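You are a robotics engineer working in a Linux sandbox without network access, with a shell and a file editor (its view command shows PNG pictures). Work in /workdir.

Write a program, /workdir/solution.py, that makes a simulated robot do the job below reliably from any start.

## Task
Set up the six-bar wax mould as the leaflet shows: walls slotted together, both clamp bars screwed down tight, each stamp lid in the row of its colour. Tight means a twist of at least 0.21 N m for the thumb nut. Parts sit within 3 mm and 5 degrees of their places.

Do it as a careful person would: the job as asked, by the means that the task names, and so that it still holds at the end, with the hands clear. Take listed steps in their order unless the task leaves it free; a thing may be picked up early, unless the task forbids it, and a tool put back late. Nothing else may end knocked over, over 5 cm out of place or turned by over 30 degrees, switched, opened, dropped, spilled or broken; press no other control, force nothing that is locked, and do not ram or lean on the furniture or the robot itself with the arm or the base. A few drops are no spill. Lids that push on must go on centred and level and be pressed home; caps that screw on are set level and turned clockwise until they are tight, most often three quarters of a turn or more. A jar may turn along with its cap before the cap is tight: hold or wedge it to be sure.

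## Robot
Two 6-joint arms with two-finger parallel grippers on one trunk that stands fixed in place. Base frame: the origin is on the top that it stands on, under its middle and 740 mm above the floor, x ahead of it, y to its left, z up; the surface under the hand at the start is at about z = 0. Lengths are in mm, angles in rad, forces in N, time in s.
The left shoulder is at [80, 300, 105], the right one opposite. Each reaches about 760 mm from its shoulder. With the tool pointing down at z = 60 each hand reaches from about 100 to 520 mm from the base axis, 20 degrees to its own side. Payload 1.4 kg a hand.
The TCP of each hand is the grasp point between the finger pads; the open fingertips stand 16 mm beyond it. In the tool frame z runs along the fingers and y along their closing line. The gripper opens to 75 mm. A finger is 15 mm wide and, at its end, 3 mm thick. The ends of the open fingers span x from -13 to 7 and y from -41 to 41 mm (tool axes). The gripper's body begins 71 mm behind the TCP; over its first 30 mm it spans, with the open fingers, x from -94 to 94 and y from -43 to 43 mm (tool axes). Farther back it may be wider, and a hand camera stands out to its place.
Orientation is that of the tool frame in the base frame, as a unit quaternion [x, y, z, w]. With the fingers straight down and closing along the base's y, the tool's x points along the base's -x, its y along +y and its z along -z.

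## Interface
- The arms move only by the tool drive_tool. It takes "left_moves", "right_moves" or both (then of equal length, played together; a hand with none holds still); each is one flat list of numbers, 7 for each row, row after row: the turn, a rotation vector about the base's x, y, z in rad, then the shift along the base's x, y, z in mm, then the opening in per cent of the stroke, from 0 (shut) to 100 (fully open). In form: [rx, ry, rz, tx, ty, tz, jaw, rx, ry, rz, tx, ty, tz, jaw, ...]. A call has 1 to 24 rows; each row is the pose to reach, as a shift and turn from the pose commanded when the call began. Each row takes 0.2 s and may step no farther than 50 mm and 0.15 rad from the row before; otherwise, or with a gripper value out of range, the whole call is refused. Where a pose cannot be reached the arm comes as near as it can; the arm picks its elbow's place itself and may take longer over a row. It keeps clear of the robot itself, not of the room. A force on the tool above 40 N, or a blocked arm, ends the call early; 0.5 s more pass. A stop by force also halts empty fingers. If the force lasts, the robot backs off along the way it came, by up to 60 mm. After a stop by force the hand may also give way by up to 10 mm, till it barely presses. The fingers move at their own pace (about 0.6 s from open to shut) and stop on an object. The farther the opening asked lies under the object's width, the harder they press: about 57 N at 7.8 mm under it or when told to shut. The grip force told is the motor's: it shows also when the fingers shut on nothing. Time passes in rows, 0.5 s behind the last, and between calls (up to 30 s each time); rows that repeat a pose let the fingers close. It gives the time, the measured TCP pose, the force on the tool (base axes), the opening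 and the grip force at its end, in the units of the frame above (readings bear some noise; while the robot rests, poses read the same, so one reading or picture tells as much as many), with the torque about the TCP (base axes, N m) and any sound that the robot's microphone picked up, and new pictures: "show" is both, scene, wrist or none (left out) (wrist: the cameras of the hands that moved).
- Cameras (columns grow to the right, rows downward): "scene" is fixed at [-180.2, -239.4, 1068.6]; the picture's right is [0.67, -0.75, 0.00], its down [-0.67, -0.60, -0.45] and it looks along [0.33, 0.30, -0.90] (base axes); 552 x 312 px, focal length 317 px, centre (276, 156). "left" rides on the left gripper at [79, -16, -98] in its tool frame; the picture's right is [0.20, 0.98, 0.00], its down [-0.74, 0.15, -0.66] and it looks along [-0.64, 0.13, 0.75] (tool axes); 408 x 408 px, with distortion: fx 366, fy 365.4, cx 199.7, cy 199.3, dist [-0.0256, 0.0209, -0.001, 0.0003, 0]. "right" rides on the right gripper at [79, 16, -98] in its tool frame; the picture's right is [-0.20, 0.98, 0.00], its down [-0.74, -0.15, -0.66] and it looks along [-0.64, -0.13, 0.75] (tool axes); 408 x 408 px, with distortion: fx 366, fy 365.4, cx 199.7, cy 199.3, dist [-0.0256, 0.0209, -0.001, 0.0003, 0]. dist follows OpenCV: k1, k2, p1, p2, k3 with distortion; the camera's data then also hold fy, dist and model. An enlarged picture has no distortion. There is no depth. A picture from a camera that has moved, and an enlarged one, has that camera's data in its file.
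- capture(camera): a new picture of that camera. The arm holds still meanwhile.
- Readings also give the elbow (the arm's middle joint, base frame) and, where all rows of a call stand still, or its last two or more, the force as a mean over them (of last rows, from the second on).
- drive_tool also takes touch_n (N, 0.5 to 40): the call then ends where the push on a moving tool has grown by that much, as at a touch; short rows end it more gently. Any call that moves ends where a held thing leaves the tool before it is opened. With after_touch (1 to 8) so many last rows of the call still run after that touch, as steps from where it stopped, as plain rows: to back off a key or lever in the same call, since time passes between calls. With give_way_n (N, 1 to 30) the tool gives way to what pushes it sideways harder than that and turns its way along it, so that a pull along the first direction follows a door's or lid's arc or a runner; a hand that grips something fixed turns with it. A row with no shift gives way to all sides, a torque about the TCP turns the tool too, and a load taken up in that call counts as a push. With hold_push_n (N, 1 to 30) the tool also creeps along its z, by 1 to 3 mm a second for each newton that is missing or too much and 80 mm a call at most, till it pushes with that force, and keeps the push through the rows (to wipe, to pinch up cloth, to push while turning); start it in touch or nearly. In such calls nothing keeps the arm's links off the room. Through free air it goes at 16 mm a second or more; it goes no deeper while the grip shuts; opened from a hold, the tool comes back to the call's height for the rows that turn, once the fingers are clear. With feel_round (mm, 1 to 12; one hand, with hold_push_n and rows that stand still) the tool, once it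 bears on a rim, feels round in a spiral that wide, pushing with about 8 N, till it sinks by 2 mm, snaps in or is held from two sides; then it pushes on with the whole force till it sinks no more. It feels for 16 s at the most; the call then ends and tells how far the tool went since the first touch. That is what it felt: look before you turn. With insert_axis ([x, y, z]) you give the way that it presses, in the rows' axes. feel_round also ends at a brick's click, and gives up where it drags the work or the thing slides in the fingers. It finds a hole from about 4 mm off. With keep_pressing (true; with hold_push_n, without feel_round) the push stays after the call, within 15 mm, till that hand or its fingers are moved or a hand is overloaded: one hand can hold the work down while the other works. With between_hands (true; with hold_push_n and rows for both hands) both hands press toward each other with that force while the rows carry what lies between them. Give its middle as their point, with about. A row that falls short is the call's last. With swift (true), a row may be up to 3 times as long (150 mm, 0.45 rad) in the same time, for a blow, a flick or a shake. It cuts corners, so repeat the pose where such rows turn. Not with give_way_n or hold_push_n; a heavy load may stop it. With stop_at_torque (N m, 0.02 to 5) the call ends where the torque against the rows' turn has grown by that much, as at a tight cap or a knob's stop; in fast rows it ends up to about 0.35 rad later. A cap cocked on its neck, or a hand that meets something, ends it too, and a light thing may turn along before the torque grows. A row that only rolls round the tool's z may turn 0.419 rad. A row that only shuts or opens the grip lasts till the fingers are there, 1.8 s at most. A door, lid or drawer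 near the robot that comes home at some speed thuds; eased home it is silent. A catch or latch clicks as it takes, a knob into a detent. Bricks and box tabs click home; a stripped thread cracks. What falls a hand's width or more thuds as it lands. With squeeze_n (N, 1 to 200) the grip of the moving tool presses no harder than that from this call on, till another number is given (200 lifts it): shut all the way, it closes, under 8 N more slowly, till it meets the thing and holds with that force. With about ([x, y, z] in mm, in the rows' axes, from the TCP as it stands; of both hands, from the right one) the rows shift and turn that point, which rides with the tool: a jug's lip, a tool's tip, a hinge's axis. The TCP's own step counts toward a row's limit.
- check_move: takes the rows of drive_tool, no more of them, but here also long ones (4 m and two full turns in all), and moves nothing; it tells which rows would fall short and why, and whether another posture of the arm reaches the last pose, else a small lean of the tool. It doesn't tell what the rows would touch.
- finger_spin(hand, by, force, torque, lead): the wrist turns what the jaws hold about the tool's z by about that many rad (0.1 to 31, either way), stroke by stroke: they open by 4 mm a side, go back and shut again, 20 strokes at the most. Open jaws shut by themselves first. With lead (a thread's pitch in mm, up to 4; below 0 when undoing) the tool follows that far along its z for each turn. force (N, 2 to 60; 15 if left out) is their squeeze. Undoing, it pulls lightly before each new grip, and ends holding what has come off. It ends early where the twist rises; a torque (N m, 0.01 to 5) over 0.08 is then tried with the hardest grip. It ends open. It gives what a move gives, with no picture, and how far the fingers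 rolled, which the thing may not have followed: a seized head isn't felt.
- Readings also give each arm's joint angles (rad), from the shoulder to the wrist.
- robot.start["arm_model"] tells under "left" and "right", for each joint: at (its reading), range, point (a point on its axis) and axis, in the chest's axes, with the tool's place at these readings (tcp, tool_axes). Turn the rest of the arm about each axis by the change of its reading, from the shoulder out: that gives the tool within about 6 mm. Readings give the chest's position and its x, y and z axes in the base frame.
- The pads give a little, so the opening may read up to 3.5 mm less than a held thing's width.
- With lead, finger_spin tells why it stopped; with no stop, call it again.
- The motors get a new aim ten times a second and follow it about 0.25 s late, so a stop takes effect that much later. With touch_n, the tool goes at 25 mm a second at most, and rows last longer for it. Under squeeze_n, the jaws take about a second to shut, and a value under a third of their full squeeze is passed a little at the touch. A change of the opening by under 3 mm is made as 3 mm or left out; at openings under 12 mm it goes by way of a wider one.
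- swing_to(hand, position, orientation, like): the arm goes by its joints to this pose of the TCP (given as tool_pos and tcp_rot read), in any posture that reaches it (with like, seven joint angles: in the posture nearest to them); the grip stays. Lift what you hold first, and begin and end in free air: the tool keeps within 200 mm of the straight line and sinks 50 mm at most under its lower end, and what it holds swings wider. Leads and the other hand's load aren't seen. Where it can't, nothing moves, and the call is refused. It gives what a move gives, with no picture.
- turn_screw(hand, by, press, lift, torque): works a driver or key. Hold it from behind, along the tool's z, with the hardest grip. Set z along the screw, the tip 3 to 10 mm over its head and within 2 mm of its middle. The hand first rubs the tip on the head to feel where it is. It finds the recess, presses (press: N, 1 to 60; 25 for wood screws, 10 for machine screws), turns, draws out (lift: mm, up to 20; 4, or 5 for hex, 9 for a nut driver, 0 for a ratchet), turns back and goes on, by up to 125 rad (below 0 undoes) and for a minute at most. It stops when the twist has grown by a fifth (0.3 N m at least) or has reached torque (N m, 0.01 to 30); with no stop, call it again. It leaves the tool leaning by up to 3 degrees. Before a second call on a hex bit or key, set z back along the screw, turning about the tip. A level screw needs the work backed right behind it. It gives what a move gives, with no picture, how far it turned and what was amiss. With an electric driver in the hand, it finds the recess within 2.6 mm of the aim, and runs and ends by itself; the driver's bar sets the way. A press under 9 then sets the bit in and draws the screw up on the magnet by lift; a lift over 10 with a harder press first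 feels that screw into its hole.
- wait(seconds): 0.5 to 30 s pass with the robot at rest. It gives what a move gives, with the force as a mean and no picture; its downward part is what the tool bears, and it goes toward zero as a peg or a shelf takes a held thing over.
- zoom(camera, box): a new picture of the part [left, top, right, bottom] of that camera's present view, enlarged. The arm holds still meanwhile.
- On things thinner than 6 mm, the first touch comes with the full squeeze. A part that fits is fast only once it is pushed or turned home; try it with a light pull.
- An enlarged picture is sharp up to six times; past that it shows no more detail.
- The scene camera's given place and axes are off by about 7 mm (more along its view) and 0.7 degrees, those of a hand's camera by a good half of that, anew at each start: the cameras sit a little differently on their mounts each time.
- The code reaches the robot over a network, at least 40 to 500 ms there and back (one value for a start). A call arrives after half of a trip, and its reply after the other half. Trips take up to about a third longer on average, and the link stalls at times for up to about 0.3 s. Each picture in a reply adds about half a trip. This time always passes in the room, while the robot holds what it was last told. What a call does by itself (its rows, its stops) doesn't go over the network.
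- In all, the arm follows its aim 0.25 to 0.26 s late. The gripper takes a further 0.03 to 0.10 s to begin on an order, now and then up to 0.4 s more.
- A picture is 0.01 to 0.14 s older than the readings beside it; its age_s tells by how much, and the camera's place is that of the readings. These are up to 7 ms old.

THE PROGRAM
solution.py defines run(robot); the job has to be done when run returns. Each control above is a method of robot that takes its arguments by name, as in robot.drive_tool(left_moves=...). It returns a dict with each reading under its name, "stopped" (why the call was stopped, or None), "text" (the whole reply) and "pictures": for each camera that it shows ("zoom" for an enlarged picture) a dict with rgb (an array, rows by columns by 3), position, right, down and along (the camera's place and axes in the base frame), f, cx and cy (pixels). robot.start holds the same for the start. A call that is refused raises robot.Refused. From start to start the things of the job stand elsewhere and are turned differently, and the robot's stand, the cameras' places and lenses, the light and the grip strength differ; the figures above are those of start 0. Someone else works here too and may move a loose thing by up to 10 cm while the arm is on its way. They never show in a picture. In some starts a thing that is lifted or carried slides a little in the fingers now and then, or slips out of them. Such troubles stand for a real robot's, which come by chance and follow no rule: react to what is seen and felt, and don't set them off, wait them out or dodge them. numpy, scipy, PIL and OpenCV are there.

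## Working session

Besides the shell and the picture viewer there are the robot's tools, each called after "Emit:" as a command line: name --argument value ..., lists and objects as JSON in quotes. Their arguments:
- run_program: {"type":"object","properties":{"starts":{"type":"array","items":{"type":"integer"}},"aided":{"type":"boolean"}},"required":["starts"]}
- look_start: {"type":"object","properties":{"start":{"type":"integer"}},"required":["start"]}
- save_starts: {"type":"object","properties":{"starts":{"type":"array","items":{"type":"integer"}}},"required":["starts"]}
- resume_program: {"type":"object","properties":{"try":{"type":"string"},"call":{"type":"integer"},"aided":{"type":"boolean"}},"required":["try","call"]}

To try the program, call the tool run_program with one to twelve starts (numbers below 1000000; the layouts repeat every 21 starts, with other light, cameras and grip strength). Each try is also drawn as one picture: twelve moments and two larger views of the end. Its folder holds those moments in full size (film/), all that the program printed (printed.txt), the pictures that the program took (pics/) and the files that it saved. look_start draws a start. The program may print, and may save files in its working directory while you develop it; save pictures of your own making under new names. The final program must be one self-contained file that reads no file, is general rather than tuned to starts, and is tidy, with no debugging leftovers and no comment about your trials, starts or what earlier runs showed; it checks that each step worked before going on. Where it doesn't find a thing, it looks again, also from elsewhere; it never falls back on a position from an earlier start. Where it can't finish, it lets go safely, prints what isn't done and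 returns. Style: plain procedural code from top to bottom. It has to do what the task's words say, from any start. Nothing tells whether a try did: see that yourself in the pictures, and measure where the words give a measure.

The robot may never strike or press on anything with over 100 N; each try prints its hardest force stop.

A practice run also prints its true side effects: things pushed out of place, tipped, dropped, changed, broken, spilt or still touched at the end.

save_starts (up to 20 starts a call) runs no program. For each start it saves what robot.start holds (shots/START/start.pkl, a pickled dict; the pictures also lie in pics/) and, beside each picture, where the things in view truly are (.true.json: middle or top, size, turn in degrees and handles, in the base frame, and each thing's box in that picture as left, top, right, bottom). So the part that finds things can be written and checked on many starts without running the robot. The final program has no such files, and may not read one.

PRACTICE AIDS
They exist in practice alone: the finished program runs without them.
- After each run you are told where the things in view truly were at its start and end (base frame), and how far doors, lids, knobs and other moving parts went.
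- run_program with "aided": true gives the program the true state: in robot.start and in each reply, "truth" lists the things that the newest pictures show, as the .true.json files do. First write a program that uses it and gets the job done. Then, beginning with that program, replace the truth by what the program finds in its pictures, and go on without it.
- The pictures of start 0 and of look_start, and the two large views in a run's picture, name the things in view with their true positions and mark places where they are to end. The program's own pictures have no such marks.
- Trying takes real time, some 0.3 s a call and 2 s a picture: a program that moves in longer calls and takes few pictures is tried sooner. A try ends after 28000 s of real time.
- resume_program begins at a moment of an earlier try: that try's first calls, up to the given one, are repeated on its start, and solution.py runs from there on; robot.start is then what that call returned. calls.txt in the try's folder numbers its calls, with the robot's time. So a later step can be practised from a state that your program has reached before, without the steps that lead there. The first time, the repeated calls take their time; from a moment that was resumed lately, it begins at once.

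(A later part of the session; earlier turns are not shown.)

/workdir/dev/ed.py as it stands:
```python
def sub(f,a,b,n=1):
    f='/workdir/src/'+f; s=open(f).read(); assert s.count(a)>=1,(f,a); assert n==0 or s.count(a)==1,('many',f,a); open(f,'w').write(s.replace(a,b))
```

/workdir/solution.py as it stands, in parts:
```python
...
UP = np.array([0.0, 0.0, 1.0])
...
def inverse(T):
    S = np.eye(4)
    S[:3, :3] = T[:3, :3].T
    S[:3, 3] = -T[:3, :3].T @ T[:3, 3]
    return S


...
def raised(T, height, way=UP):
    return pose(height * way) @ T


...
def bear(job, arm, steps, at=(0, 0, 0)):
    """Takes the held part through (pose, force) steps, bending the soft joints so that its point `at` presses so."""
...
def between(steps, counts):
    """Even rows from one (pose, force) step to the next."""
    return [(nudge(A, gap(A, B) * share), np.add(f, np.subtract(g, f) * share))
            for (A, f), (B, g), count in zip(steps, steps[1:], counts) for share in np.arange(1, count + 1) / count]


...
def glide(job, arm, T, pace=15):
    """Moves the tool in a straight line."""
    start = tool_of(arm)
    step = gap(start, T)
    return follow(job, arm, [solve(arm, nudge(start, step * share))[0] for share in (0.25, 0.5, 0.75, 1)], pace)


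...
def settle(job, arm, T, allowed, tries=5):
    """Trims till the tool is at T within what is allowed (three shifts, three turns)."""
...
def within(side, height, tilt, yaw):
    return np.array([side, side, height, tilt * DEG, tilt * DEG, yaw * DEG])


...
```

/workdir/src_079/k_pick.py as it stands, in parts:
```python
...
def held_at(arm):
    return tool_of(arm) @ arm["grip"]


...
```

```bash
cd /workdir && ls && wc -l src/*.py && cat dev/build.py && diff -rq src src_079 2>/dev/null
```

```text
dev
pics
runs
shots
solution.py
src
src_044
src_046
src_057
src_068
src_069
src_074
src_079
start0
tmp
    77 src/a_geom.py
   178 src/b_fit.py
   179 src/c_models.py
    69 src/d_kin.py
   143 src/e_room.py
   246 src/f_move.py
   102 src/g_sight.py
   145 src/h_spot.py
   277 src/i_survey.py
   201 src/j_plan.py
   200 src/k_pick.py
   217 src/l_place.py
   145 src/m_main.py
  2179 total
"""Concatenates src into one file without the logging hooks, and lists unused names."""
import ast,glob,re,sys
text=''.join(open(f).read() for f in sorted(glob.glob('/workdir/src/*.py')))
lines=[l for l in text.split('\n') if not re.match(r'\s*note_\w*\(',l)]
text=re.sub(r'\n{4,}','\n\n\n','\n'.join(lines))
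text=re.sub(r'\n+(# -{20,})',r'\n\n\n\1',text)
tree=ast.parse(text)
used={n.id for n in ast.walk(tree) if isinstance(n,ast.Name) and isinstance(n.ctx,ast.Load)}
top=[n.name for n in tree.body if isinstance(n,ast.FunctionDef)]+[x.id for n in tree.body if isinstance(n,ast.Assign) for t in n.targets for x in ast.walk(t) if isinstance(x,ast.Name)]
top+=[(a.asname or a.name) for n in tree.body if isinstance(n,(ast.Import,ast.ImportFrom)) for a in n.names]
print('unused:',[n for n in top if n not in used and n!='run'],'twice:',[n for n in set(top) if top.count(n)>1])
import builtins
for f in [n for n in tree.body if isinstance(n,ast.FunctionDef)]:
    st={n.id for n in ast.walk(f) if isinstance(n,ast.Name) and isinstance(n.ctx,ast.Store)}|{a.arg for n in ast.walk(f) if isinstance(n,ast.arguments) for a in n.args+n.kwonlyargs+[x for x in (n.vararg,n.kwarg) if x]}|{n.name for n in ast.walk(f) if isinstance(n,(ast.FunctionDef,ast.ExceptHandler))}
    ld={n.id for n in ast.walk(f) if isinstance(n,ast.Name) and isinstance(n.ctx,ast.Load)}
    u=st-ld-{'_',f.name,None}; m=ld-st-set(top)-set(dir(builtins))
    if u or m: print(f.name,'unused',u,'missing',m)
print(len(text.split('\n')),'lines; longest',max(map(len,text.split('\n'))))
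open(sys.argv[1] if len(sys.argv)>1 else '/workdir/solution.py','w').write(text)
Files src/i_survey.py and src_079/i_survey.py differ
Files src/j_plan.py and src_079/j_plan.py differ
Files src/m_main.py and src_079/m_main.py differ
```

```bash
cd /workdir && diff -ru src_079 src | head -300
```

```text
diff -ru src_079/i_survey.py src/i_survey.py
--- src_079/i_survey.py	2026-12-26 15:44:33.001028613 +0000
+++ src/i_survey.py	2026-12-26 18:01:23.024291917 +0000
@@ -106,7 +106,7 @@
 
 def level_of(job, kind, T):
     """The height of what a part at T stands on: the bench, the rack or the floor of a slot in it."""
-    if distances(T[None, :3, 3] * [1, 1, 0], boxes_of(fixtures(job, "rack")))[0] > 0:
+    if distances(T[None, :3, 3] * [1, 1, 0], boxes_of(fixtures(job, "rack")))[0] > 0.5:
         return 0.0
     return RACK_FLOOR if kind in WALLS else RACK_TOP
 
@@ -161,6 +161,13 @@
     return enlist(job, [(merit + min(end, 0.5), thing) for (merit, thing), end in zip(seen, ends) if end > 0.03], 6)
 
 
+def plain_top(view, T):
+    """Whether the top of a nut at T is even in tone from the hole to the rim, as it is on the side without a collar."""
+    pixels = project(view, carry(T, rings(*((radius, 17) for radius in np.arange(6.5, 11.1, 0.5)))))
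+    tones = cv2.remap(cv2.GaussianBlur(view["rgb"], (0, 0), 0.7), pixels.astype(np.float32), None, cv2.INTER_LINEAR)
+    return np.median(np.ptp(np.log(tones.sum(2) + 30.0), axis=0)) < 0.12
+
+
 def check_nut(job, arm, nut):
     """Looks closely from the side how a nut lies, and forgets it if it isn't there."""
     way = nut["T"][:3, 3] - foot(arm["hand"])
@@ -169,6 +176,7 @@
         starts = [(kind, T) for kind in SURE if part_of(kind) == "nut" for T in turnings(kind, nut["T"])]
         fits = [dict(fit_part([view], kind, T, 5), kind=kind) for kind, T in starts]
         note_("way up", {f["kind"]: round(f["met"], 2) for f in sorted(fits, key=lambda f: f["met"])})
+        fits = [found for found in fits if found["kind"] != "nut" or plain_top(view, found["T"])]
         best = max(fits, key=lambda found: found["met"] + 0.05 * (found["kind"] == "nut"))
         nut["kind"], nut["T"] = best["kind"], levelled(best["T"], nut["level"])
         if best["met"] < 0.65 or suits(view, nut, best["T"]) < 0.3:
diff -ru src_079/j_plan.py src/j_plan.py
--- src_079/j_plan.py	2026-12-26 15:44:33.001009823 +0000
+++ src/j_plan.py	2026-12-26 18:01:23.024644107 +0000
@@ -107,7 +107,7 @@
     if kind in WALLS and any(other["kind"] in FALLEN for other in job["things"]):
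         poses += [raised(T, 6) for T in poses]
     elif thing["level"] is None:
-        poses += [raised(T, 1.5) for T in poses]
+        poses += [raised(T, 1.5 if kind in FALLEN else 3.5) for T in poses]
     takes = efforts(job, thing, poses, opening_for(kind) - 2, 3, bold=True)
     strike_refused(job, kind, takes, worst)
     for bank in np.array(BANKS.get(kind, ())) * DEG:
diff -ru src_079/m_main.py src/m_main.py
--- src_079/m_main.py	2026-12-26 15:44:33.000856063 +0000
+++ src/m_main.py	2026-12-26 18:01:23.024527967 +0000
@@ -3,7 +3,10 @@
 # ---------------------------------------------------------------- the job
 
 def seated(job, arm, thing, goal):
-    """Looks from the side whether the part is in its place. False if two views show it askew, None if unclear."""
+    """Looks from the side whether the part is in its place. False if two views show it askew, None if unclear.
+
+    A bar shows only its outline, so one that lies high may seem to lie inward instead.
+    """
     kind, model, misses = thing["kind"], MODELS[thing["kind"]], 0
     for distance in (240, 190, 300):
         place = job["plate"] @ goal
@@ -16,10 +19,11 @@
             found = home if home["met"] > askew["met"] - 0.06 else askew
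             miss = carry(inverse(mould) @ found["T"], part_points(kind)) - carry(goal, part_points(kind))
             note_("seen %.2f %.2f" % (home["met"], askew["met"]), found["count"], miss.mean(0), "top %.1f" % miss[:, 2].max())
-            if found["met"] > 0.6 and miss[:, 2].max() < 3 and np.linalg.norm(miss.mean(0)[:2]) < 3:
+            inward = max(-np.sign(goal[0, 3]) * miss[:, 0].mean(), 0) * (kind == "bar")
+            if found["met"] > 0.6 and miss[:, 2].max() + inward < 3 and np.linalg.norm(miss.mean(0)[:2]) < 3:
                 return True
             if found["met"] > 0.6:
-                thing["T"] = levelled(job["plate"] @ inverse(mould) @ found["T"], goal[2, 3] + 5)
+                thing["T"] = job["plate"] @ inverse(mould) @ raised(found["T"], inward)
                 misses += 1
             if misses == 2:
                 return False
```

```bash
cd /workdir && cat src/l_place.py src/m_main.py
```

```text
# ---------------------------------------------------------------- putting parts into the mould

def line_up(job, arm, T, allowed):
    """Brings the held part to the pose T of the mould's frame, by sight. Returns the mould's pose, or None."""
    for _ in range(4):
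        view = look(job, arm)
        if dropped(arm):
            return None
        sight_held(job, view)
        mould = sight_mould(job, view, [(MODELS[arm["held"]["kind"]], view["tool"] @ arm["grip"])])
        mould = job["plate"] if mould is None else mould
        target = mould @ T @ inverse(arm["grip"])
        if short_of(arm, target) < 9:
            settle(job, arm, target, allowed)
            return mould
        glide(job, arm, raised(target, 3), 12)
    return None


def shaken(T, force, shift, turn, count):
    """Steps that circle about T and rock about its upright."""
    twists = [np.array([shift * np.cos(angle), shift * np.sin(angle), 0, 0, 0, turn * DEG * np.sin(1.5 * angle)])
              for angle in np.arange(count) * np.pi / 3]
    return [(nudge(T, twist), force) for twist in twists] + [(T, force)] * 2


def sunk(arm, goal):
    """How far the highest corner of the held part is over its place in the goal; infinite if it was lost."""
    points = part_points(arm["held"]["kind"])
    return np.inf if dropped(arm) else (carry(held_at(arm), points) - carry(goal, points))[:, 2].max()


def put_long_wall(job, arm, goal):
    """Dips one corner into the groove, pushes it to the groove's side and end, and lays the wall down."""
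    end = 1 if inverse(arm["grip"])[0, 3] >= 0 else -1
    side = 1 if (job["plate"] @ goal)[:3, 1] @ ((job["plate"] @ goal)[:3, 3] - foot(arm["hand"])) < 0 else -1
    corner = np.array([151 * end, 4 * side, 0])

    def dipped(short, across, height, roll, pitch):
        turn = pose(turn=(0, end * pitch * DEG, 0)) @ pose(turn=(-side * roll * DEG, 0, 0))
        return goal @ pose(corner + [-end * short, side * across, height]) @ turn @ pose(-corner)

    mould = line_up(job, arm, dipped(9, -4, 10, 7, 3), within(1, 2, 0.6, 0.5))
    if mould is None:
        return False
    along, across = ((mould @ goal)[:3, :2] * [end, side]).T
    for height in (2.5, 1, -0.5):
        steps = [(held_at(arm), 0 * UP), (mould @ dipped(9, -4, 10, 7, 3), 0 * UP),
                 (mould @ dipped(9, -4, height + 1, 7, 3), -0.6 * UP),
                 (mould @ dipped(9, 2, height, 7, 3), 0.8 * across - 0.8 * UP),
                 (mould @ dipped(9, 1, 0, 3, 3), 0.3 * across - 0.8 * UP)]
        bear(job, arm, between(steps, (5, 5, 8, 6)), corner)
        note_("corner", carry(inverse(mould @ goal) @ held_at(arm), corner) - corner)
        if (carry(held_at(arm), corner) - carry(mould @ goal, corner))[2] < 1.8:
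            break
    steps = [steps[-1], (mould @ dipped(5, 0, 0, 0, 3), -0.6 * UP),
             (mould @ dipped(-2, 0, 0, 0, 3), 2 * along - 0.6 * UP),
             (mould @ dipped(-1, 0, 0, 0, -0.3), 2 * along - 0.6 * UP)]
    bear(job, arm, between(steps, (3, 7, 12)), corner)
    note_("laid", gap(mould @ goal, held_at(arm))[:3], sunk(arm, mould @ goal))
    bear(job, arm, shaken(mould @ goal, -6 * UP, 1.5, 0.4, 12))
    relax(job, arm)
    note_("pressed", gap(mould @ goal, held_at(arm))[:3], sunk(arm, mould @ goal))
    return sunk(arm, mould @ goal) < 3.5


def put_short_wall(job, arm, goal):
    """Lowers the wall into the notches; where its own notches miss, it tries a little farther along them."""
    mould = line_up(job, arm, raised(goal, 33), within(0.8, 2, 0.6, 0.5))
    if mould is None:
        return False
    for shift in (0, 2.5, -2.5, 5, -5):
        seat = mould @ goal @ flat(shift, 0)
        steps = [(held_at(arm), 0 * UP), (raised(seat, 19), 0 * UP), (raised(seat, 17), 0 * UP),
                 (raised(seat, 8), -2 * UP), (seat, -5 * UP)]
        bear(job, arm, between(steps, (6, 3, 5, 4)))
        note_("down", shift, gap(seat, held_at(arm))[:3], sunk(arm, seat))
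        if not 6 < sunk(arm, seat) < np.inf:
            break
    bear(job, arm, shaken(seat, -6 * UP, 1.5, 0.6, 12))
    relax(job, arm)
    note_("pressed", gap(seat, held_at(arm))[:3], sunk(arm, seat))
    return sunk(arm, seat) < 5


def dab(job, arm, top, spot, lift=3):
    """Lowers the held part at this spot beside the pose `top` till it bears on something. Returns where it got to."""
    steps = [(lift, 0)] * 3 + [(2, 0), (1, 0), (0, 0), (-1.5, 0), (-3, 0), (-4, 1), (-5, 2), (-5, 2)]
    bear(job, arm, [(pose(spot + height * UP) @ top, -force * UP) for height, force in steps])
    return gap(top, held_at(arm))[:3]


def feel_in(job, arm, goal, rim, play):
    """Feels the height of the rim, then dabs the held part at the likeliest spots till it sinks below that.

    `rim` is how far over its seat the part stands when it misses by more than `play`. Returns the seat, or None.
    """
    mould = line_up(job, arm, raised(goal, rim + 3), within(0.6, 1.5, 0.6, 0.4))
    if mould is None:
        return None
    top = raised(mould @ goal, rim)
    felt = dab(job, arm, top, 4.5 * top[:3, 0])[2]
    if felt < -2.5:
        felt = max(dab(job, arm, top, -4.5 * top[:3, 0], 6)[2], -2.5)
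    top = raised(top, felt)
    note_("rim", top[2, 3] - (mould @ goal)[2, 3] - rim)
    spots = corners_of(np.arange(-5, 5.1, 0.4), np.arange(-5, 5.1, 0.4), (0,))
    close = np.linalg.norm(spots[:, None] - spots, axis=2) < 1.25 * play
    chance, bias = np.exp(-np.linalg.norm(spots, axis=1) / 0.9), np.zeros(3)
    for _ in range(35):
        wanted = spots[np.argmax(close @ chance)]
        landed = dab(job, arm, top, wanted - bias)
        note_("dab", wanted[:2], landed)
        if dropped(arm):
            return None
        if landed[2] < -3.3:
            return pose(landed * [0.5, 0.5, 0]) @ raised(top, -rim)
        chance = chance * (1 - 0.85 * np.exp(-0.5 * ((spots - landed)[:, :2] ** 2).sum(1) / play ** 2))
        bias = np.clip(bias + 0.4 * (landed - wanted) * [1, 1, 0], -4, 4)
    return None


def put_bar(job, arm, goal):
    """Finds the stud, and sways the bar outward till it is past the raised middles of the short walls."""
    seat = feel_in(job, arm, goal, STUD_TOP - BAR_SEAT, 0.8)
    if seat is None:
        return False
    outward = job["plate"][:3, 0] * np.sign(goal[0, 3])
    bear(job, arm, between([(held_at(arm), 0 * UP), (raised(seat, 10), -UP), (raised(seat, 2), -3 * UP)], (6, 6)))
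    note_("low", gap(seat, held_at(arm))[:3], sunk(arm, seat))
    sway = np.sin(np.outer(np.linspace(0, 2 * np.pi, 24), (3, 3, 0, 0, 0, 2))) * [0.5, 1, 0, 0, 0, 0.6 * DEG]
    for reach in (2.5, 4):
        bear(job, arm, [(nudge(raised(seat, 2), reach * twist), outward - 2.5 * UP) for twist in sway])
        note_("swayed", gap(seat, held_at(arm))[:3], sunk(arm, seat))
    bear(job, arm, [(raised(seat, 2), 0.7 * outward - 2 * UP)] * 5)
    relax(job, arm)
    return sunk(arm, seat) < 15


PITCH, THREAD = 1.25, 7.5


def twist_of(arm):
    """The clockwise twist on the held nut in N m, from how far the wrist's roll trails its aim."""
    lag = (arm["q"] - arm["aim"])[5] - play_of(arm, arm["q"])[5]
    return STIFFNESS[5] * lag / 1000 / -tool_of(arm)[2, 2]


def take_again(job, arm, T):
    """Finds the nut on its stud near T and grips it anew. Returns where it is, or None."""
    nut = arm["held"]
    for _ in range(3):
        nut["T"], nut["level"] = T, None
        set_jaw(job, arm, opening_for("nut"))
        if close_in(job, arm, nut, inverse(arm["grip"])):
            set_jaw(job, arm, 0)
            note_("again", arm["opening"], gap(T, nut["T"])[:3])
            if not dropped(arm):
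                return nut["T"]
    return None


def put_nut(job, arm, goal):
    """Sets the nut on the stud and turns it clockwise, stroke by stroke. True once the twist stays high."""
    seat = feel_in(job, arm, goal, STUD_TOP - NUT_SEAT, 0.8)
    if seat is None:
        return False
    bear(job, arm, shaken(raised(seat, THREAD), -2 * UP, 1, 0, 6))
    note_("on", gap(seat, held_at(arm))[:3])
    around, back = (clutter(job, arm), robot_boxes(job, arm)), inverse(arm["grip"])
    costs = [effort(arm, seat @ flat(0, 0, 0, -angle * DEG) @ back, around, 37, 9) for angle in range(5, 121, 5)]
    sweep = max(5 * np.cumprod(np.isfinite(costs)).sum(), 30)
    angle, turned, twist, firm = 0, 0, 0, 0

    def nut_at(degrees):
        return seat @ flat(0, 0, max(THREAD - PITCH * turned / 360, 0), -degrees * DEG)

    while firm < 3 and turned < 3600:
        if angle >= sweep or dropped(arm):
            relax(job, arm)
            set_jaw(job, arm, 39)
            follow(job, arm, [solve(arm, nut_at(degrees) @ back)[0] for degrees in np.linspace(angle, 0, 8)[1:]], 40)
            set_jaw(job, arm, 0)
            angle = 0
            if dropped(arm):
                seen = take_again(job, arm, nut_at(0))
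                if seen is None:
                    break
                seat = pose((seen - nut_at(0))[:3, 3]) @ seat
        step = min(8 if twist > 0.2 else 30 if turned > 1700 else 120, sweep - angle)
        angles = angle + np.linspace(0, step, 2 + int(step / 6))[1:]
        bear(job, arm, [(nut_at(degrees), -1.5 * UP * (turned < 360)) for degrees in angles])
        angle, turned, twist = angle + step, turned + step, twist_of(arm)
        firm += int(twist > 0.42 and turned > 1500) + 3 * int(twist > 0.68)
        note_twist(twist)
    note_sweep(sweep, turned)
    relax(job, arm)
    tight = firm >= 2 and turned >= 1200
    if not tight:
        set_jaw(job, arm, opening_for("nut"))
    return tight


def put_lid(job, arm, goal):
    """Finds the cell's mouth and presses the lid's plug into it."""
    seat = feel_in(job, arm, goal, WALL_TOP - LID_SEAT, 0.8)
    if seat is None:
        return False
    bear(job, arm, shaken(seat, -3 * UP, 1, 0.5, 6))
    relax(job, arm)
    note_("pressed", gap(seat, held_at(arm))[:3], sunk(arm, seat))
    return sunk(arm, seat) < 3


PUT = {"long wall": put_long_wall, "short wall": put_short_wall, "bar": put_bar, "nut": put_nut, "lid": put_lid}


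# ---------------------------------------------------------------- the job

def seated(job, arm, thing, goal):
    """Looks from the side whether the part is in its place. False if two views show it askew, None if unclear.

    A bar shows only its outline, so one that lies high may seem to lie inward instead.
    """
    kind, model, misses = thing["kind"], MODELS[thing["kind"]], 0
    for distance in (240, 190, 300):
        place = job["plate"] @ goal
        view = view_of(job, arm, carry(place, (0, 0, 10)), (distance, 270, 340), yaw_of(place) + 90 * DEG)
        mould = None if view is None else sight_mould(job, view, [(model, place)])
        if mould is not None:
            seat, others = mould @ goal, [(job["mould"], mould)]
            home = fit([view], model, seat, doubt(seat, seat, [1, 0.7, 0.5], [2, 0.2, 0.4]), others)
            askew = fit([view], model, raised(seat, 3), doubt(seat, seat, [1, 0.7, 2], [2, 0.8, 0.4]), others)
            found = home if home["met"] > askew["met"] - 0.06 else askew
            miss = carry(inverse(mould) @ found["T"], part_points(kind)) - carry(goal, part_points(kind))
            note_("seen %.2f %.2f" % (home["met"], askew["met"]), found["count"], miss.mean(0), "top %.1f" % miss[:, 2].max())
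            inward = max(-np.sign(goal[0, 3]) * miss[:, 0].mean(), 0) * (kind == "bar")
            if found["met"] > 0.6 and miss[:, 2].max() + inward < 3 and np.linalg.norm(miss.mean(0)[:2]) < 3:
                return True
            if found["met"] > 0.6:
                thing["T"] = job["plate"] @ inverse(mould) @ raised(found["T"], inward)
                misses += 1
            if misses == 2:
                return False
    return None


def put_in(job, arm, end):
    """Brings the held part to its place in the mould and checks it. None if it was lost or had to be put aside."""
    thing, goal = arm["held"], inverse(job["plate"]) @ end
    kind = thing["kind"]
    for _ in range(3):
        if not bring(job, arm, end):
            break
        if PUT[kind](job, arm, goal):
            back_off(job, arm, WIDTHS[kind] + (12 if kind == "nut" else 8))
            thing["level"] = None
            return kind == "nut" or seated(job, arm, thing, goal) is not False
        glide(job, arm, above(arm, tool_of(arm), 60), 10)
    put_aside(job, arm)
    return None


def choices(job, kind, colours):
    """Groups of parts that may fill a place: any that lies askew, else the upright ones, then each fallen one."""
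    loose = [thing for thing in job["things"] if not thing["set"]]
    things = [thing for thing in loose if (part_of(thing["kind"]), thing["colours"]) == (kind, colours)]
    upright = [thing for thing in things if thing["kind"] == kind]
    askew = [[thing] for thing in things if thing["level"] is None]
    fallen = [[thing] for thing in things if thing["kind"] in FALLEN]
    return askew or [group for group in [upright] + fallen if group]


def plan(job, kind, colours, goal):
    """The next move toward filling this place. Where there is none, the parts are looked for anew from elsewhere."""
    searches = [(380, True), (310, False), (430, True), (340, False)]
    while True:
        groups = choices(job, kind, colours)
        move = next(filter(None, (next_move(job, things, goal) for things in groups)), None)
        if move is not None or not searches:
            return move
        forget(job, sum(groups, []))
        search(job, None, *searches.pop(0))


def make_move(job, move):
    """True if the part is in its place, False if it stands elsewhere, None if it has to be looked for."""
    arm, thing = move["arm"], move["thing"]
    thing["T"] = move["start"]
    outcome = pick(job, arm, thing, move["grasp"])
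    if not outcome:
        arm["failed"].append(move["start"] @ move["grasp"])
        return outcome
    if move["relay"]:
        return False if set_down(job, arm, [move["end"]]) else None
    if thing["kind"] in FALLEN:
        if part_of(thing["kind"]) in WALLS:
            hand_over(job, arm)
        else:
            set_down(job, arm, [move["end"]])
        return None
    if thing["kind"] == "nut" and abs(move["grasp"][2, 1]) > 0.01:
        return False if put_aside(job, arm) else None
    return put_in(job, arm, move["end"])


def fill(job, kind, colours, goal):
    """Gets a part of this kind and colour into this place of the mould. False if that can't be done."""
    for _ in range(20):
        move = plan(job, kind, colours, goal)
        if move is None:
            return False
        note_move(job, move, goal)
        thing, outcome = move["thing"], make_move(job, move)
        note_outcome(job, move, outcome)
        if outcome is None and kind != "nut" and np.linalg.norm(gap(thing["T"], job["plate"] @ goal)[:2]) < 25:
            thing["level"] = None
            outcome = seated(job, move["arm"], thing, goal)
        if outcome:
            thing["T"], thing["set"] = job["plate"] @ goal, True
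            job["mould"] = join([job["mould"], placed(MODELS[kind], goal)])
            return True
        if outcome is None:
            forget(job, [thing])
            search(job, thing["T"][:3, 3] * [1, 1, 0])
    return False


def places(job):
    """The leaflet's steps: kind, colours and pose in the plate's frame of each part."""
    across = 90 * DEG
    walls = [("long wall", flat(x, 0, GROOVE_FLOOR, across)) for x in GROOVES[::-1]]
    walls += [("short wall", flat(0, y, PLATE_TOP)) for y in NOTCHES]
    clamps = [(kind, flat(x, 0, z, across)) for kind, z in (("bar", BAR_SEAT), ("nut", NUT_SEAT)) for x in STUDS[::-1]]
    rows = list(zip(ROWS, job["rows"]))
    lids = [("lid", colours, flat(x, y, LID_SEAT, across)) for x in (31.5, -31.5) for y, colours in rows]
    return [(kind, LOOKS[kind][0], goal) for kind, goal in walls + clamps] + lids


def build(job):
    """Does the leaflet's steps in their order, as far as it can."""
    for step in places(job) if survey(job) else ():
        if not fill(job, *step):
            break


def run(robot):
    job = {"robot": robot, "arms": [new_arm(robot, hand) for hand in HANDS], "mould": MODELS["plate"], "things": []}
    suppose(job, flat(300, 0))
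    try:
        build(job)
    except robot.Refused as refusal:
        print("The robot refused a call:", refusal)
    for arm in job["arms"]:
        if arm["held"] is not None:
            put_aside(job, arm)
        park(job, arm)
    done = [thing["kind"] for thing in job["things"] if thing["set"]]
    left = [f"{count - done.count(kind)} x {kind}" for kind, count in STOCK.items() if done.count(kind) < count]
    print("Not in place: " + ", ".join(left) if left else "The mould is set up.")
```

```bash
cd /workdir && cat src/k_pick.py src/f_move.py
```

```text
# ---------------------------------------------------------------- taking and letting go

def neighbours(job, thing, T):
    """The models of what may hide a part of this thing at T."""
    loose = [other for other in job["things"] if other is not thing and not other["set"]]
    near = [other for other in loose if np.linalg.norm(other["T"][:3, 3] - T[:3, 3]) < 300]
    return [(MODELS[other["kind"]], other["T"]) for other in near] + [(job["mould"], job["plate"])]


def sight_thing(job, view, thing, shift, turn):
    """Fits a thing near its known place. False if it isn't there."""
    kind, others = thing["kind"], neighbours(job, thing, thing["T"])
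    if thing["level"] is None:
        doubts = doubt(thing["T"], thing["T"], [shift] * 3, [1.5, 1.5, turn * (kind != "nut")])
        fits = [fit([view], MODELS[kind], thing["T"], doubts, others)]
    else:
        guess = levelled(thing["T"], thing["T"][2, 3])
        starts = [(guess, shift)] + [(guess @ flat(0, side), 2) for side in (0, -7, 7) if shift > 2]
        fits = [fit_part([view], kind, T, reach, turn, others) for T, reach in starts]
        fits = [found for found in fits if suits(view, thing, found["T"]) > -0.03]
    across = 0.4 if kind == "bar" and shift > 2 else 0
    fits = [found for found in fits if found["met"] > 0.55 and found["count"] >= 14 and found["across"] >= across]
    if fits:
        thing["T"] = max(fits, key=lambda found: found["met"] + suits(view, thing, found["T"]) / 2)["T"]
    return bool(fits)


def sight_held(job, view):
    """Fits the held part between the pads. False if it isn't seen there."""
    arm = view["arm"]
    kind = arm["held"]["kind"]
    guess = view["tool"] @ centred(arm["grip"], kind)
    for slip in (1, 4):
        doubts = doubt(guess, view["tool"] @ pose(PAD), [slip, 0.4, slip], [0.3, 0.7 * slip, 0.3])
        doubts = np.hstack([doubts, doubt(guess, guess, [0] * 3, [0, 0, 1.5 * slip * (kind == "lid")])])
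        found = fit([view], MODELS[kind], guess, doubts, [(job["mould"], job["plate"])])
        if found["met"] > 0.8:
            arm["grip"] = inverse(view["tool"]) @ found["T"]
            return True
    return False


def held_at(arm):
    return tool_of(arm) @ arm["grip"]


def above(arm, tool, most, way=UP):
    """The highest pose over this one that the arm reaches, up to `most`."""
    heights = [height for height in np.arange(most, 30, -10) if solve(arm, raised(tool, height, way))[1] > 3]
    return raised(tool, max(heights, default=30), way)


def stand_off(job, arm, tool, way):
    """A free pose well clear of this one from which the camera shows what lies between the fingers here."""
    boxes, best = obstacles(job, arm), (-np.inf, above(arm, tool, 90, way))
    for height, back in product((90, 70, 50, 30), (0, 30, 60)):
        T = raised(tool, height, way) @ pose((0, 0, -back))
        q, spare = solve(arm, T)
        sight = carry(inverse(T @ arm["mount"]) @ tool, PAD)
        if spare > 3 and np.abs(sight[:2]).max() < 0.43 * sight[2]:
            halfway = solve(arm, nudge(T, gap(T, raised(tool, 28, way)) / 2))[0]
            room = min(room_at(arm, q, boxes, arm["jaw"]), room_at(arm, halfway, boxes, arm["jaw"]) + 10)
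            merit = min(room, 30) + min(gap(tool, T)[:3] @ way, 90) / 4 - back / 10
            best = max(best, (merit, T), key=lambda option: option[0])
    return best[1]


def centred(grip, kind):
    """The pose of a part in the tool's frame once the pads have closed on it."""
    if kind in GRIP_SPOTS:
        turn = Rotation.align_vectors([(0, np.sign(grip[1, 1]), 0)], [grip[:3, 1]])[0].as_rotvec()
        grip = pose(PAD, turn) @ pose(-PAD) @ grip
    else:
        grip = pose(PAD, (np.arcsin(grip[1, 2]) * np.sign(grip[2, 2]), 0, 0)) @ pose(-PAD) @ grip
    return pose((0, -grip[1, 3], 0)) @ grip


def close_in(job, arm, thing, grasp):
    """Lowers the open fingers round the thing, by sight. False if it isn't there or isn't reached."""
    glide(job, arm, thing["T"] @ raised(grasp, 28))
    if not sight_thing(job, look(job, arm), thing, 1.5, 0.8):
        return False
    settle(job, arm, thing["T"] @ raised(grasp, 26), within(1.5, 3, 1, 1.5))
    glide(job, arm, thing["T"] @ grasp, 8)
    if not sight_thing(job, look(job, arm), thing, 1.2, 0.6) or short_of(arm, thing["T"] @ grasp) > 10:
        return False
    settle(job, arm, thing["T"] @ grasp, within(1.2, 1.2, 0.8, 1))
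    return short_of(arm, thing["T"] @ grasp) < 4


def take(job, arm, thing, grasp):
    """Goes to the thing and grips it. False if it isn't reached, None if it isn't as it was thought to be."""
    kind, way = thing["kind"], thing["T"][:3, 2]
    opening, outcome = opening_for(kind, np.arcsin(grasp[2, 1])), False
    set_jaw(job, arm, opening)
    if not travel(job, arm, solve(arm, stand_off(job, arm, thing["T"] @ grasp, way))[0]):
        return False
    if not sight_thing(job, look(job, arm), thing, 5, 3):
        return None
    if "fall short" in verdict(job, arm, thing["T"] @ grasp):
        note_("BARRED")
        return False
    if close_in(job, arm, thing, grasp):
        set_jaw(job, arm, 0)
        note_("gripped", arm["opening"])
        if holds(arm, kind):
            arm["held"], arm["grip"] = thing, centred(inverse(tool_of(arm)) @ thing["T"], kind)
            return True
        outcome = False if thing["level"] is None else None
    back_off(job, arm, opening, way)
    return outcome


def pick(job, arm, thing, grasp):
    """Takes the thing and lifts it. False if it isn't reached, None if it is lost."""
    outcome = take(job, arm, thing, grasp)
    if outcome:
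        glide(job, arm, above(arm, tool_of(arm), 90))
        if dropped(arm):
            back_off(job, arm, opening_for(thing["kind"]))
            return None
    return outcome


def back_off(job, arm, opening, way=UP):
    """Opens the fingers a little and rises clear."""
    if arm["held"] is not None:
        arm["held"]["T"] = held_at(arm)
    arm["held"], arm["aim"] = None, arm["q"]
    set_jaw(job, arm, opening)
    glide(job, arm, above(arm, tool_of(arm), 70, way), 12)


def bring(job, arm, T):
    """Carries the held part to over the pose T. False if there is no way, or if the part was lost on it."""
    return not dropped(arm) and travel(job, arm, solve(arm, above(arm, T @ inverse(arm["grip"]), 70))[0])


def set_down(job, arm, spots):
    """Stands the held part on the first of the spots that it gets to, else where it was. False if it was lost."""
    thing = arm["held"]
    spot = next((spot for spot in [*spots, thing["T"]] if bring(job, arm, spot)), None)
    there = spot is not None
    if there:
        sight_held(job, look(job, arm))
        glide(job, arm, raised(spot, 8) @ inverse(arm["grip"]), 12)
        settle(job, arm, raised(spot, 8) @ inverse(arm["grip"]), within(3, 2, 0.8, 3))
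        bear(job, arm, between([(held_at(arm), 0 * UP), (spot, 0 * UP), (raised(spot, -3), -2 * UP)], (6, 5)))
        relax(job, arm)
        there, thing["level"] = not dropped(arm), level_of(job, thing["kind"], spot)
    back_off(job, arm, opening_for(thing["kind"]))
    return there


def put_aside(job, arm):
    """Stands the held part on a free spot of the bench. False if it was lost."""
    thing, around = arm["held"], (clutter(job, arm), robot_boxes(job, arm))
    spots = [twin for spot in islice(free_spots(job, thing, [arm["hand"]]), 20) for twin in twins(thing["kind"], spot)]
    costs = [effort(arm, spot @ inverse(arm["grip"]), around, opening_for(thing["kind"]), 3) for spot in spots]
    return set_down(job, arm, [spots[index] for index in np.argsort(costs)[:3] if np.isfinite(costs[index])])


def meetings(job, arm):
    """Ways to show the held flat wall to the other hand, best first: this arm's joint angles and that hand's grasp."""
    other, (kind, upright) = other_arm(job, arm), FALLEN[arm["held"]["kind"]]
    grip, boxes, options = arm["grip"] @ upright, clutter(job, arm) + TRUNK, []
    offers = [(twin @ grasp, cost) for twin in twins(kind, np.eye(4)) for grasp, cost in grasps(kind)]
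    offers = [(grasp, cost) for grasp, cost in offers if abs(carry(grasp, PAD)[0] - carry(inverse(grip), PAD)[0]) > 55]
    offers = sorted(offers, key=lambda offer: offer[1])[:40]
    for x, y, z, heading, tilt, roll in np.random.default_rng(0).uniform((230, -70, 150, -np.pi, -0.4, 0.6),
                                                                        (380, 70, 240, np.pi, 0.4, 1.0), (500, 6)):
        tool = pose((x, y, z)) @ attitude(heading, tilt) @ pose(turn=(-roll * np.sign(grip[1, 2]), 0, 0))
        q, spare = solve(arm, tool)
        if spare > 25 and room_at(arm, q, boxes, load=load_of(arm)) > 40:
            for grasp, cost in offers:
                (p, near), (_, far) = (solve(other, tool @ grip @ raised(grasp, height)) for height in (0, 90))
                if min(near, far) > 15:
                    options.append((cost + 60 / min(spare, near, far, 80), q, p, grasp))
    for _, q, p, grasp in sorted(options, key=lambda option: option[0]):
        if min(room_at(other, p, boxes + arm_boxes(arm, q)[:3]), room_at(arm, q, arm_boxes(other, p)[:3])) > 40:
            yield q, grasp


def hand_over(job, arm):
    """Passes the held flat wall to the other hand, which takes it by its faces and stands it on the bench."""
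    wall, other = arm["held"], other_arm(job, arm)
    lying, (kind, upright) = wall["kind"], FALLEN[wall["kind"]]
    for q, grasp in islice(meetings(job, arm), 0, 100, 25):
        if not dropped(arm) and travel(job, arm, q):
            sight_held(job, look(job, arm))
            wall.update(kind=kind, T=held_at(arm) @ upright, level=None)
            if take(job, other, wall, grasp):
                arm["held"] = None
                back_off(job, arm, opening_for(lying), held_at(arm)[:3, 2])
                park(job, arm)
                return put_aside(job, other)
            wall.update(kind=lying, T=held_at(arm))
    return put_aside(job, arm)


# ---------------------------------------------------------------- moving an arm

STIFFNESS = np.array([65, 65, 70, 8, 8, 8]) * 1000.0


def new_arm(robot, hand):
    q = joints_read(hand, robot.start[hand + "_joint angles"])
    mount = inverse(tool_at(hand, q)) @ given_pose(robot.start["pictures"][hand])
    arm = {"hand": hand, "q": q, "aim": q, "jaw": 75.0, "opening": 75.0, "held": None, "grip": None, "mount": mount,
           "failed": []}
    set_error(arm, np.zeros(18))
    return arm


def set_error(arm, error):
    """How the arm differs from its readings: at its six joints, at its foot and at its tool."""
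    arm["error"] = error
    arm["base"] = pose(foot(arm["hand"])) @ pose(error[6:9], error[9:12]) @ pose(-foot(arm["hand"]))
    arm["tip"] = pose(error[12:15], error[15:18])


def tool_of(arm, q=None):
    """Where the tool truly is at the joint readings q, or now."""
    return body_of(arm, arm["q"] if q is None else q)[1]


def short_of(arm, T):
    return np.linalg.norm(gap(tool_of(arm), T)[:3])


def solve(arm, T):
    """The joint readings that put the tool at T, and their margin to the arm's limits in about mm."""
    q, spare = joints_for(arm["hand"], inverse(arm["base"]) @ T @ inverse(arm["tip"]))
    q = q - arm["error"][:6]
    stretch = UPPER_ARM + FOREARM - 2 * np.sqrt(UPPER_ARM * FOREARM) * np.cos((q[2] - CRANK) / 2)
    return q, min(min(spare, stretch) - 8, 300 * np.minimum(q - LOWEST, HIGHEST - q).min())


def play_of(arm, q):
    """How far the command must lead each joint before friction lets it move."""
    reach = np.linalg.norm((links(arm["hand"], q)[0][3] - foot(arm["hand"]))[:2])
    return np.array([4.0, 0.036 * reach, 7.0, 4.5, 5.8, 6.0]) / 1000


def note(job, reply):
    for arm in job["arms"]:
        arm["q"] = joints_read(arm["hand"], reply[arm["hand"] + "_joint angles"])
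        arm["opening"] = reply[arm["hand"] + "_opening"]
    return reply


def stride(arm, a, b):
    """The size of the step between two sets of joint angles, in mm; a turn counts at the rate that rows allow."""
    step = gap(tool_at(arm["hand"], a), tool_at(arm["hand"], b))
    return max(np.linalg.norm(step[:3]), 330 * np.linalg.norm(step[3:]))


def rows_for(arm, aims):
    start = tool_at(arm["hand"], arm["aim"])
    steps = [gap(start, tool_at(arm["hand"], aim)) for aim in aims]
    rows = [(*step[3:], *step[:3], arm["jaw"] / 0.75) for step in steps]
    return {arm["hand"] + "_moves": [float(number) for row in rows for number in row]}


def send(job, arm, aims):
    """Sends joint aims as rows. False if they were stopped or fell short."""
    legs = zip([arm["aim"], *aims], aims)
    aims = [q for a, b in legs for q in np.linspace(a, b, 2 + int(stride(arm, a, b) / 46))[1:]]
    for first in range(0, len(aims), 24):
        rows = aims[first:first + 24]
        reply = note(job, job["robot"].drive_tool(**rows_for(arm, rows), show="none"))
        if reply["stopped"] or any("out of reach" in key for key in reply):
            note_("SHORT", reply["stopped"], [(k, v) for k, v in reply.items() if "out of reach" in k], rows[-1], arm["q"])
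            arm["aim"] = arm["q"]
            return False
        arm["aim"] = rows[-1]
    return True


def verdict(job, arm, tool):
    """What the robot says of taking the tool straight to this pose, with the fingers as they are."""
    return job["robot"].check_move(**rows_for(arm, [solve(arm, tool)[0]]))["text"]


def paced(arm, path, pace):
    """Rows along a path of joint angles, at most `pace` mm apart and slower toward its ends."""
    legs = [np.linspace(a, b, 2 + int(np.abs(b - a).max() / 0.1))[:-1] for a, b in zip(path, path[1:])]
    fine = np.vstack(legs + [path[-1]])
    along = np.cumsum([0] + [stride(arm, a, b) + 1e-6 for a, b in zip(fine, fine[1:])])
    share = np.linspace(0, 1, 2 + int(1.3 * along[-1] / pace))[1:]
    share -= 0.3 * np.sin(2 * np.pi * share) / (2 * np.pi)
    return np.column_stack([np.interp(share * along[-1], along, column) for column in fine.T])


def led(arm, path, lead):
    """Aims for these joint angles, each joint led by its play in the way that it turns."""
    last, aims = arm["q"], []
    for q in path:
        play = play_of(arm, q)
        lead = np.clip(lead + 6 * (q - last), -play, play)
        aims.append(q + lead)
        last = q
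    return np.array(aims)


def follow(job, arm, path, pace):
    """Moves through free air along joint angles. False if it didn't get through."""
    aims = led(arm, paced(arm, [arm["q"]] + list(path), pace), arm["aim"] - arm["q"])
    through = send(job, arm, [*aims, aims[-1]])
    if through:
        arm["aim"] = arm["q"] + aims[-1] - path[-1]
    return through


def bear(job, arm, steps, at=(0, 0, 0)):
    """Takes the held part through (pose, force) steps, bending the soft joints so that its point `at` presses so."""
    path, bends = [], []
    for T, force in steps:
        tool = T @ inverse(arm["grip"])
        path.append(solve(arm, tool)[0])
        wrench = np.concatenate([force, np.cross(carry(T, at) - tool[:3, 3], force)])
        bends.append(wrench @ jacobian(arm["hand"], path[-1]) / STIFFNESS)
    return send(job, arm, led(arm, path, arm["aim"] - arm["q"]) + bends)


def between(steps, counts):
    """Even rows from one (pose, force) step to the next."""
    return [(nudge(A, gap(A, B) * share), np.add(f, np.subtract(g, f) * share))
            for (A, f), (B, g), count in zip(steps, steps[1:], counts) for share in np.arange(1, count + 1) / count]


def relax(job, arm):
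    send(job, arm, [arm["q"]] * 2)


def glide(job, arm, T, pace=15):
    """Moves the tool in a straight line."""
    start = tool_of(arm)
    step = gap(start, T)
    return follow(job, arm, [solve(arm, nudge(start, step * share))[0] for share in (0.25, 0.5, 0.75, 1)], pace)


def trim(job, arm, T, allowed):
    """One small step toward T, by those joints that gain more than their stick and slip loses."""
    effect = jacobian(arm["hand"], arm["q"]) / np.asarray(allowed)[:, None]
    miss = gap(tool_of(arm), T) / allowed
    jolt = (effect ** 2).sum(0) * np.array([2.3, 3.8, 4.0, 3.0, 2.3, 2.7]) ** 2 / 1e6
    options = []
    for used in np.array(list(product((0.0, 1.0), repeat=6))[1:]):
        step = np.linalg.lstsq(effect * used, miss, rcond=None)[0] * used
        options.append((((effect @ step - miss) ** 2).sum() + jolt @ used, step))
    step = min(options, key=lambda option: option[0])[1]
    play = play_of(arm, arm["q"])
    lead = np.where(step != 0, np.sign(step) * play, np.clip(arm["aim"] - arm["q"], -play / 2, play / 2))
    before = arm["q"]
    send(job, arm, [before + step + lead] * 2)
    arm["aim"] = np.where(np.abs(arm["q"] - before) > 0.003, arm["q"] + lead, arm["aim"])


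def settle(job, arm, T, allowed, tries=5):
    """Trims till the tool is at T within what is allowed (three shifts, three turns)."""
    for _ in range(tries):
        miss = gap(tool_of(arm), T)
        if (np.abs(miss) < allowed).all():
            return True
        if np.linalg.norm(miss[:3]) > 12 or np.linalg.norm(miss[3:]) > 3 * DEG:
            glide(job, arm, T)
        else:
            trim(job, arm, T, allowed)
    return bool((np.abs(gap(tool_of(arm), T)) < allowed).all())


def within(side, height, tilt, yaw):
    return np.array([side, side, height, tilt * DEG, tilt * DEG, yaw * DEG])


def set_jaw(job, arm, opening):
    if arm["jaw"] != opening:
        arm["jaw"] = opening
        send(job, arm, [arm["aim"]] * 2)


def holds(arm, kind):
    return abs(arm["opening"] - WIDTHS[kind] + 0.8) < 3.3


def dropped(arm):
    return arm["held"] is not None and not holds(arm, arm["held"]["kind"])


def load_of(arm):
    return None if arm["held"] is None else carry(arm["grip"], part_points(arm["held"]["kind"]))


def detours(start, goal):
    """Ways by the joints: the straight one, those that draw the arm in, then those by other postures."""
    for draws in sorted(product((0, 0.3, 0.6, 1), repeat=2), key=sum):
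        yield [q + draw * (TUCKED - q) * [0, 1, 1, 1, 0.5, 0] for q, draw in zip((start, goal), draws)] + [goal]
    random = np.random.default_rng(0)
    for _ in range(60):
        posture = random.uniform((0, -0.5, 1.2, 0.4, -0.6, -1.9), (0, 0.4, 2.2, 1.4, 0.6, 1.9))
        posture[2] -= posture[1]
        yield [q + random.uniform(0.3, 1) * (posture - q) * [0, 1, 1, 1, 1, 1] for q in (start, goal)] + [goal]


def stations(arm, start, path):
    return np.vstack([start, paced(arm, [start] + path, 35)])


def free_paths(job, arm, start, goal):
    """The ways between two postures that touch nothing: those with ample room, then the best of the others."""
    boxes, load, narrow = obstacles(job, arm), load_of(arm), []
    for path in detours(start, goal):
        rooms = np.array([room_at(arm, q, boxes, arm["opening"], load) for q in stations(arm, start, path)])
        index = np.arange(len(rooms))
        wanted = np.minimum(np.minimum(rooms[0] - 3 + 4 * index, rooms[-1] - 3 + 4 * index[::-1]), 30)
        if (rooms >= wanted).all():
            yield path
        elif (rooms >= min(rooms[0] - 3, rooms[-1] - 3, 6)).all():
            narrow.append(((wanted - rooms).max(), path))
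    yield from (path for _, path in sorted(narrow, key=lambda option: option[0]))


def swing(job, arm, goal):
    """Goes to the joint angles `goal`, turning back where a way proves barred. False without a way, or on a drop."""
    start, pace = arm["q"], 40 if arm["held"] is None else 28
    for path in islice(free_paths(job, arm, start, goal), 4):
        follow(job, arm, path, pace)
        if dropped(arm) or np.abs(arm["q"] - goal).max() < 0.1:
            return not dropped(arm)
        passed = stations(arm, start, path)
        follow(job, arm, passed[np.argmin(np.abs(passed - arm["q"]).sum(1))::-1], pace)
    note_("NOPATH", arm["hand"], arm["q"], goal)
    return False


def park(job, arm):
    if arm["held"] is None and np.abs(arm["q"] - parked(arm)).max() > 0.1:
        swing(job, arm, parked(arm))


def travel(job, arm, goal):
    park(job, other_arm(job, arm))
    return swing(job, arm, goal)
```

```bash
cd /workdir && python3 - <<'EOF'
import sys
sys.path.insert(0,'dev')
from ed import sub
sub('k_pick.py','''        glide(job, arm, raised(spot, 8) @ inverse(arm["grip"]), 12)
        settle(job, arm, raised(spot, 8) @ inverse(arm["grip"]), within(3, 2, 0.8, 3))
        bear(job, arm, between([(held_at(arm), 0 * UP), (spot, 0 * UP), (raised(spot, -3), -2 * UP)], (6, 5)))
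''','''        glide(job, arm, raised(spot, 15) @ inverse(arm["grip"]), 12)
        settle(job, arm, raised(spot, 15) @ inverse(arm["grip"]), within(3, 2, 0.8, 3), 3)
        bear(job, arm, between([(held_at(arm), 0 * UP), (spot, 0 * UP), (raised(spot, -3), -2 * UP)], (9, 5)))
''')
EOF
python3 dev/build.py && grep -c note_ solution.py; python3 dev/lasts.py 079; cat dev/lasts.py; cat dev/whole.py
```

```text
unused: [] twice: []
2152 lines; longest 120
0
"""lasts.py run-prefix: the last hand picture of each try"""
import sys,glob,re,cv2,numpy as np
ims=[]
for r in sorted(glob.glob(f'/workdir/runs/{sys.argv[1]}_start*')):
    fs=sorted([f for f in glob.glob(r+'/pics/*.png') if 'scene' not in f],key=lambda f:int(f.split('/')[-1].split('_')[0]))
    im=cv2.imread(fs[-int(sys.argv[2]) if len(sys.argv)>2 else -1]); im=cv2.resize(im,(408,408))
    cv2.putText(im,r.split('/')[-1],(3,14),0,0.5,(0,255,255),1); ims.append(im)
while len(ims)%4: ims.append(0*ims[0])
cv2.imwrite('/workdir/tmp/a.png',np.vstack([np.hstack(ims[i:i+4]) for i in range(0,len(ims),4)]))
import sys; sys.path.insert(0,'/workdir/dev')
import lib
def run(robot): lib.whole(robot)
```

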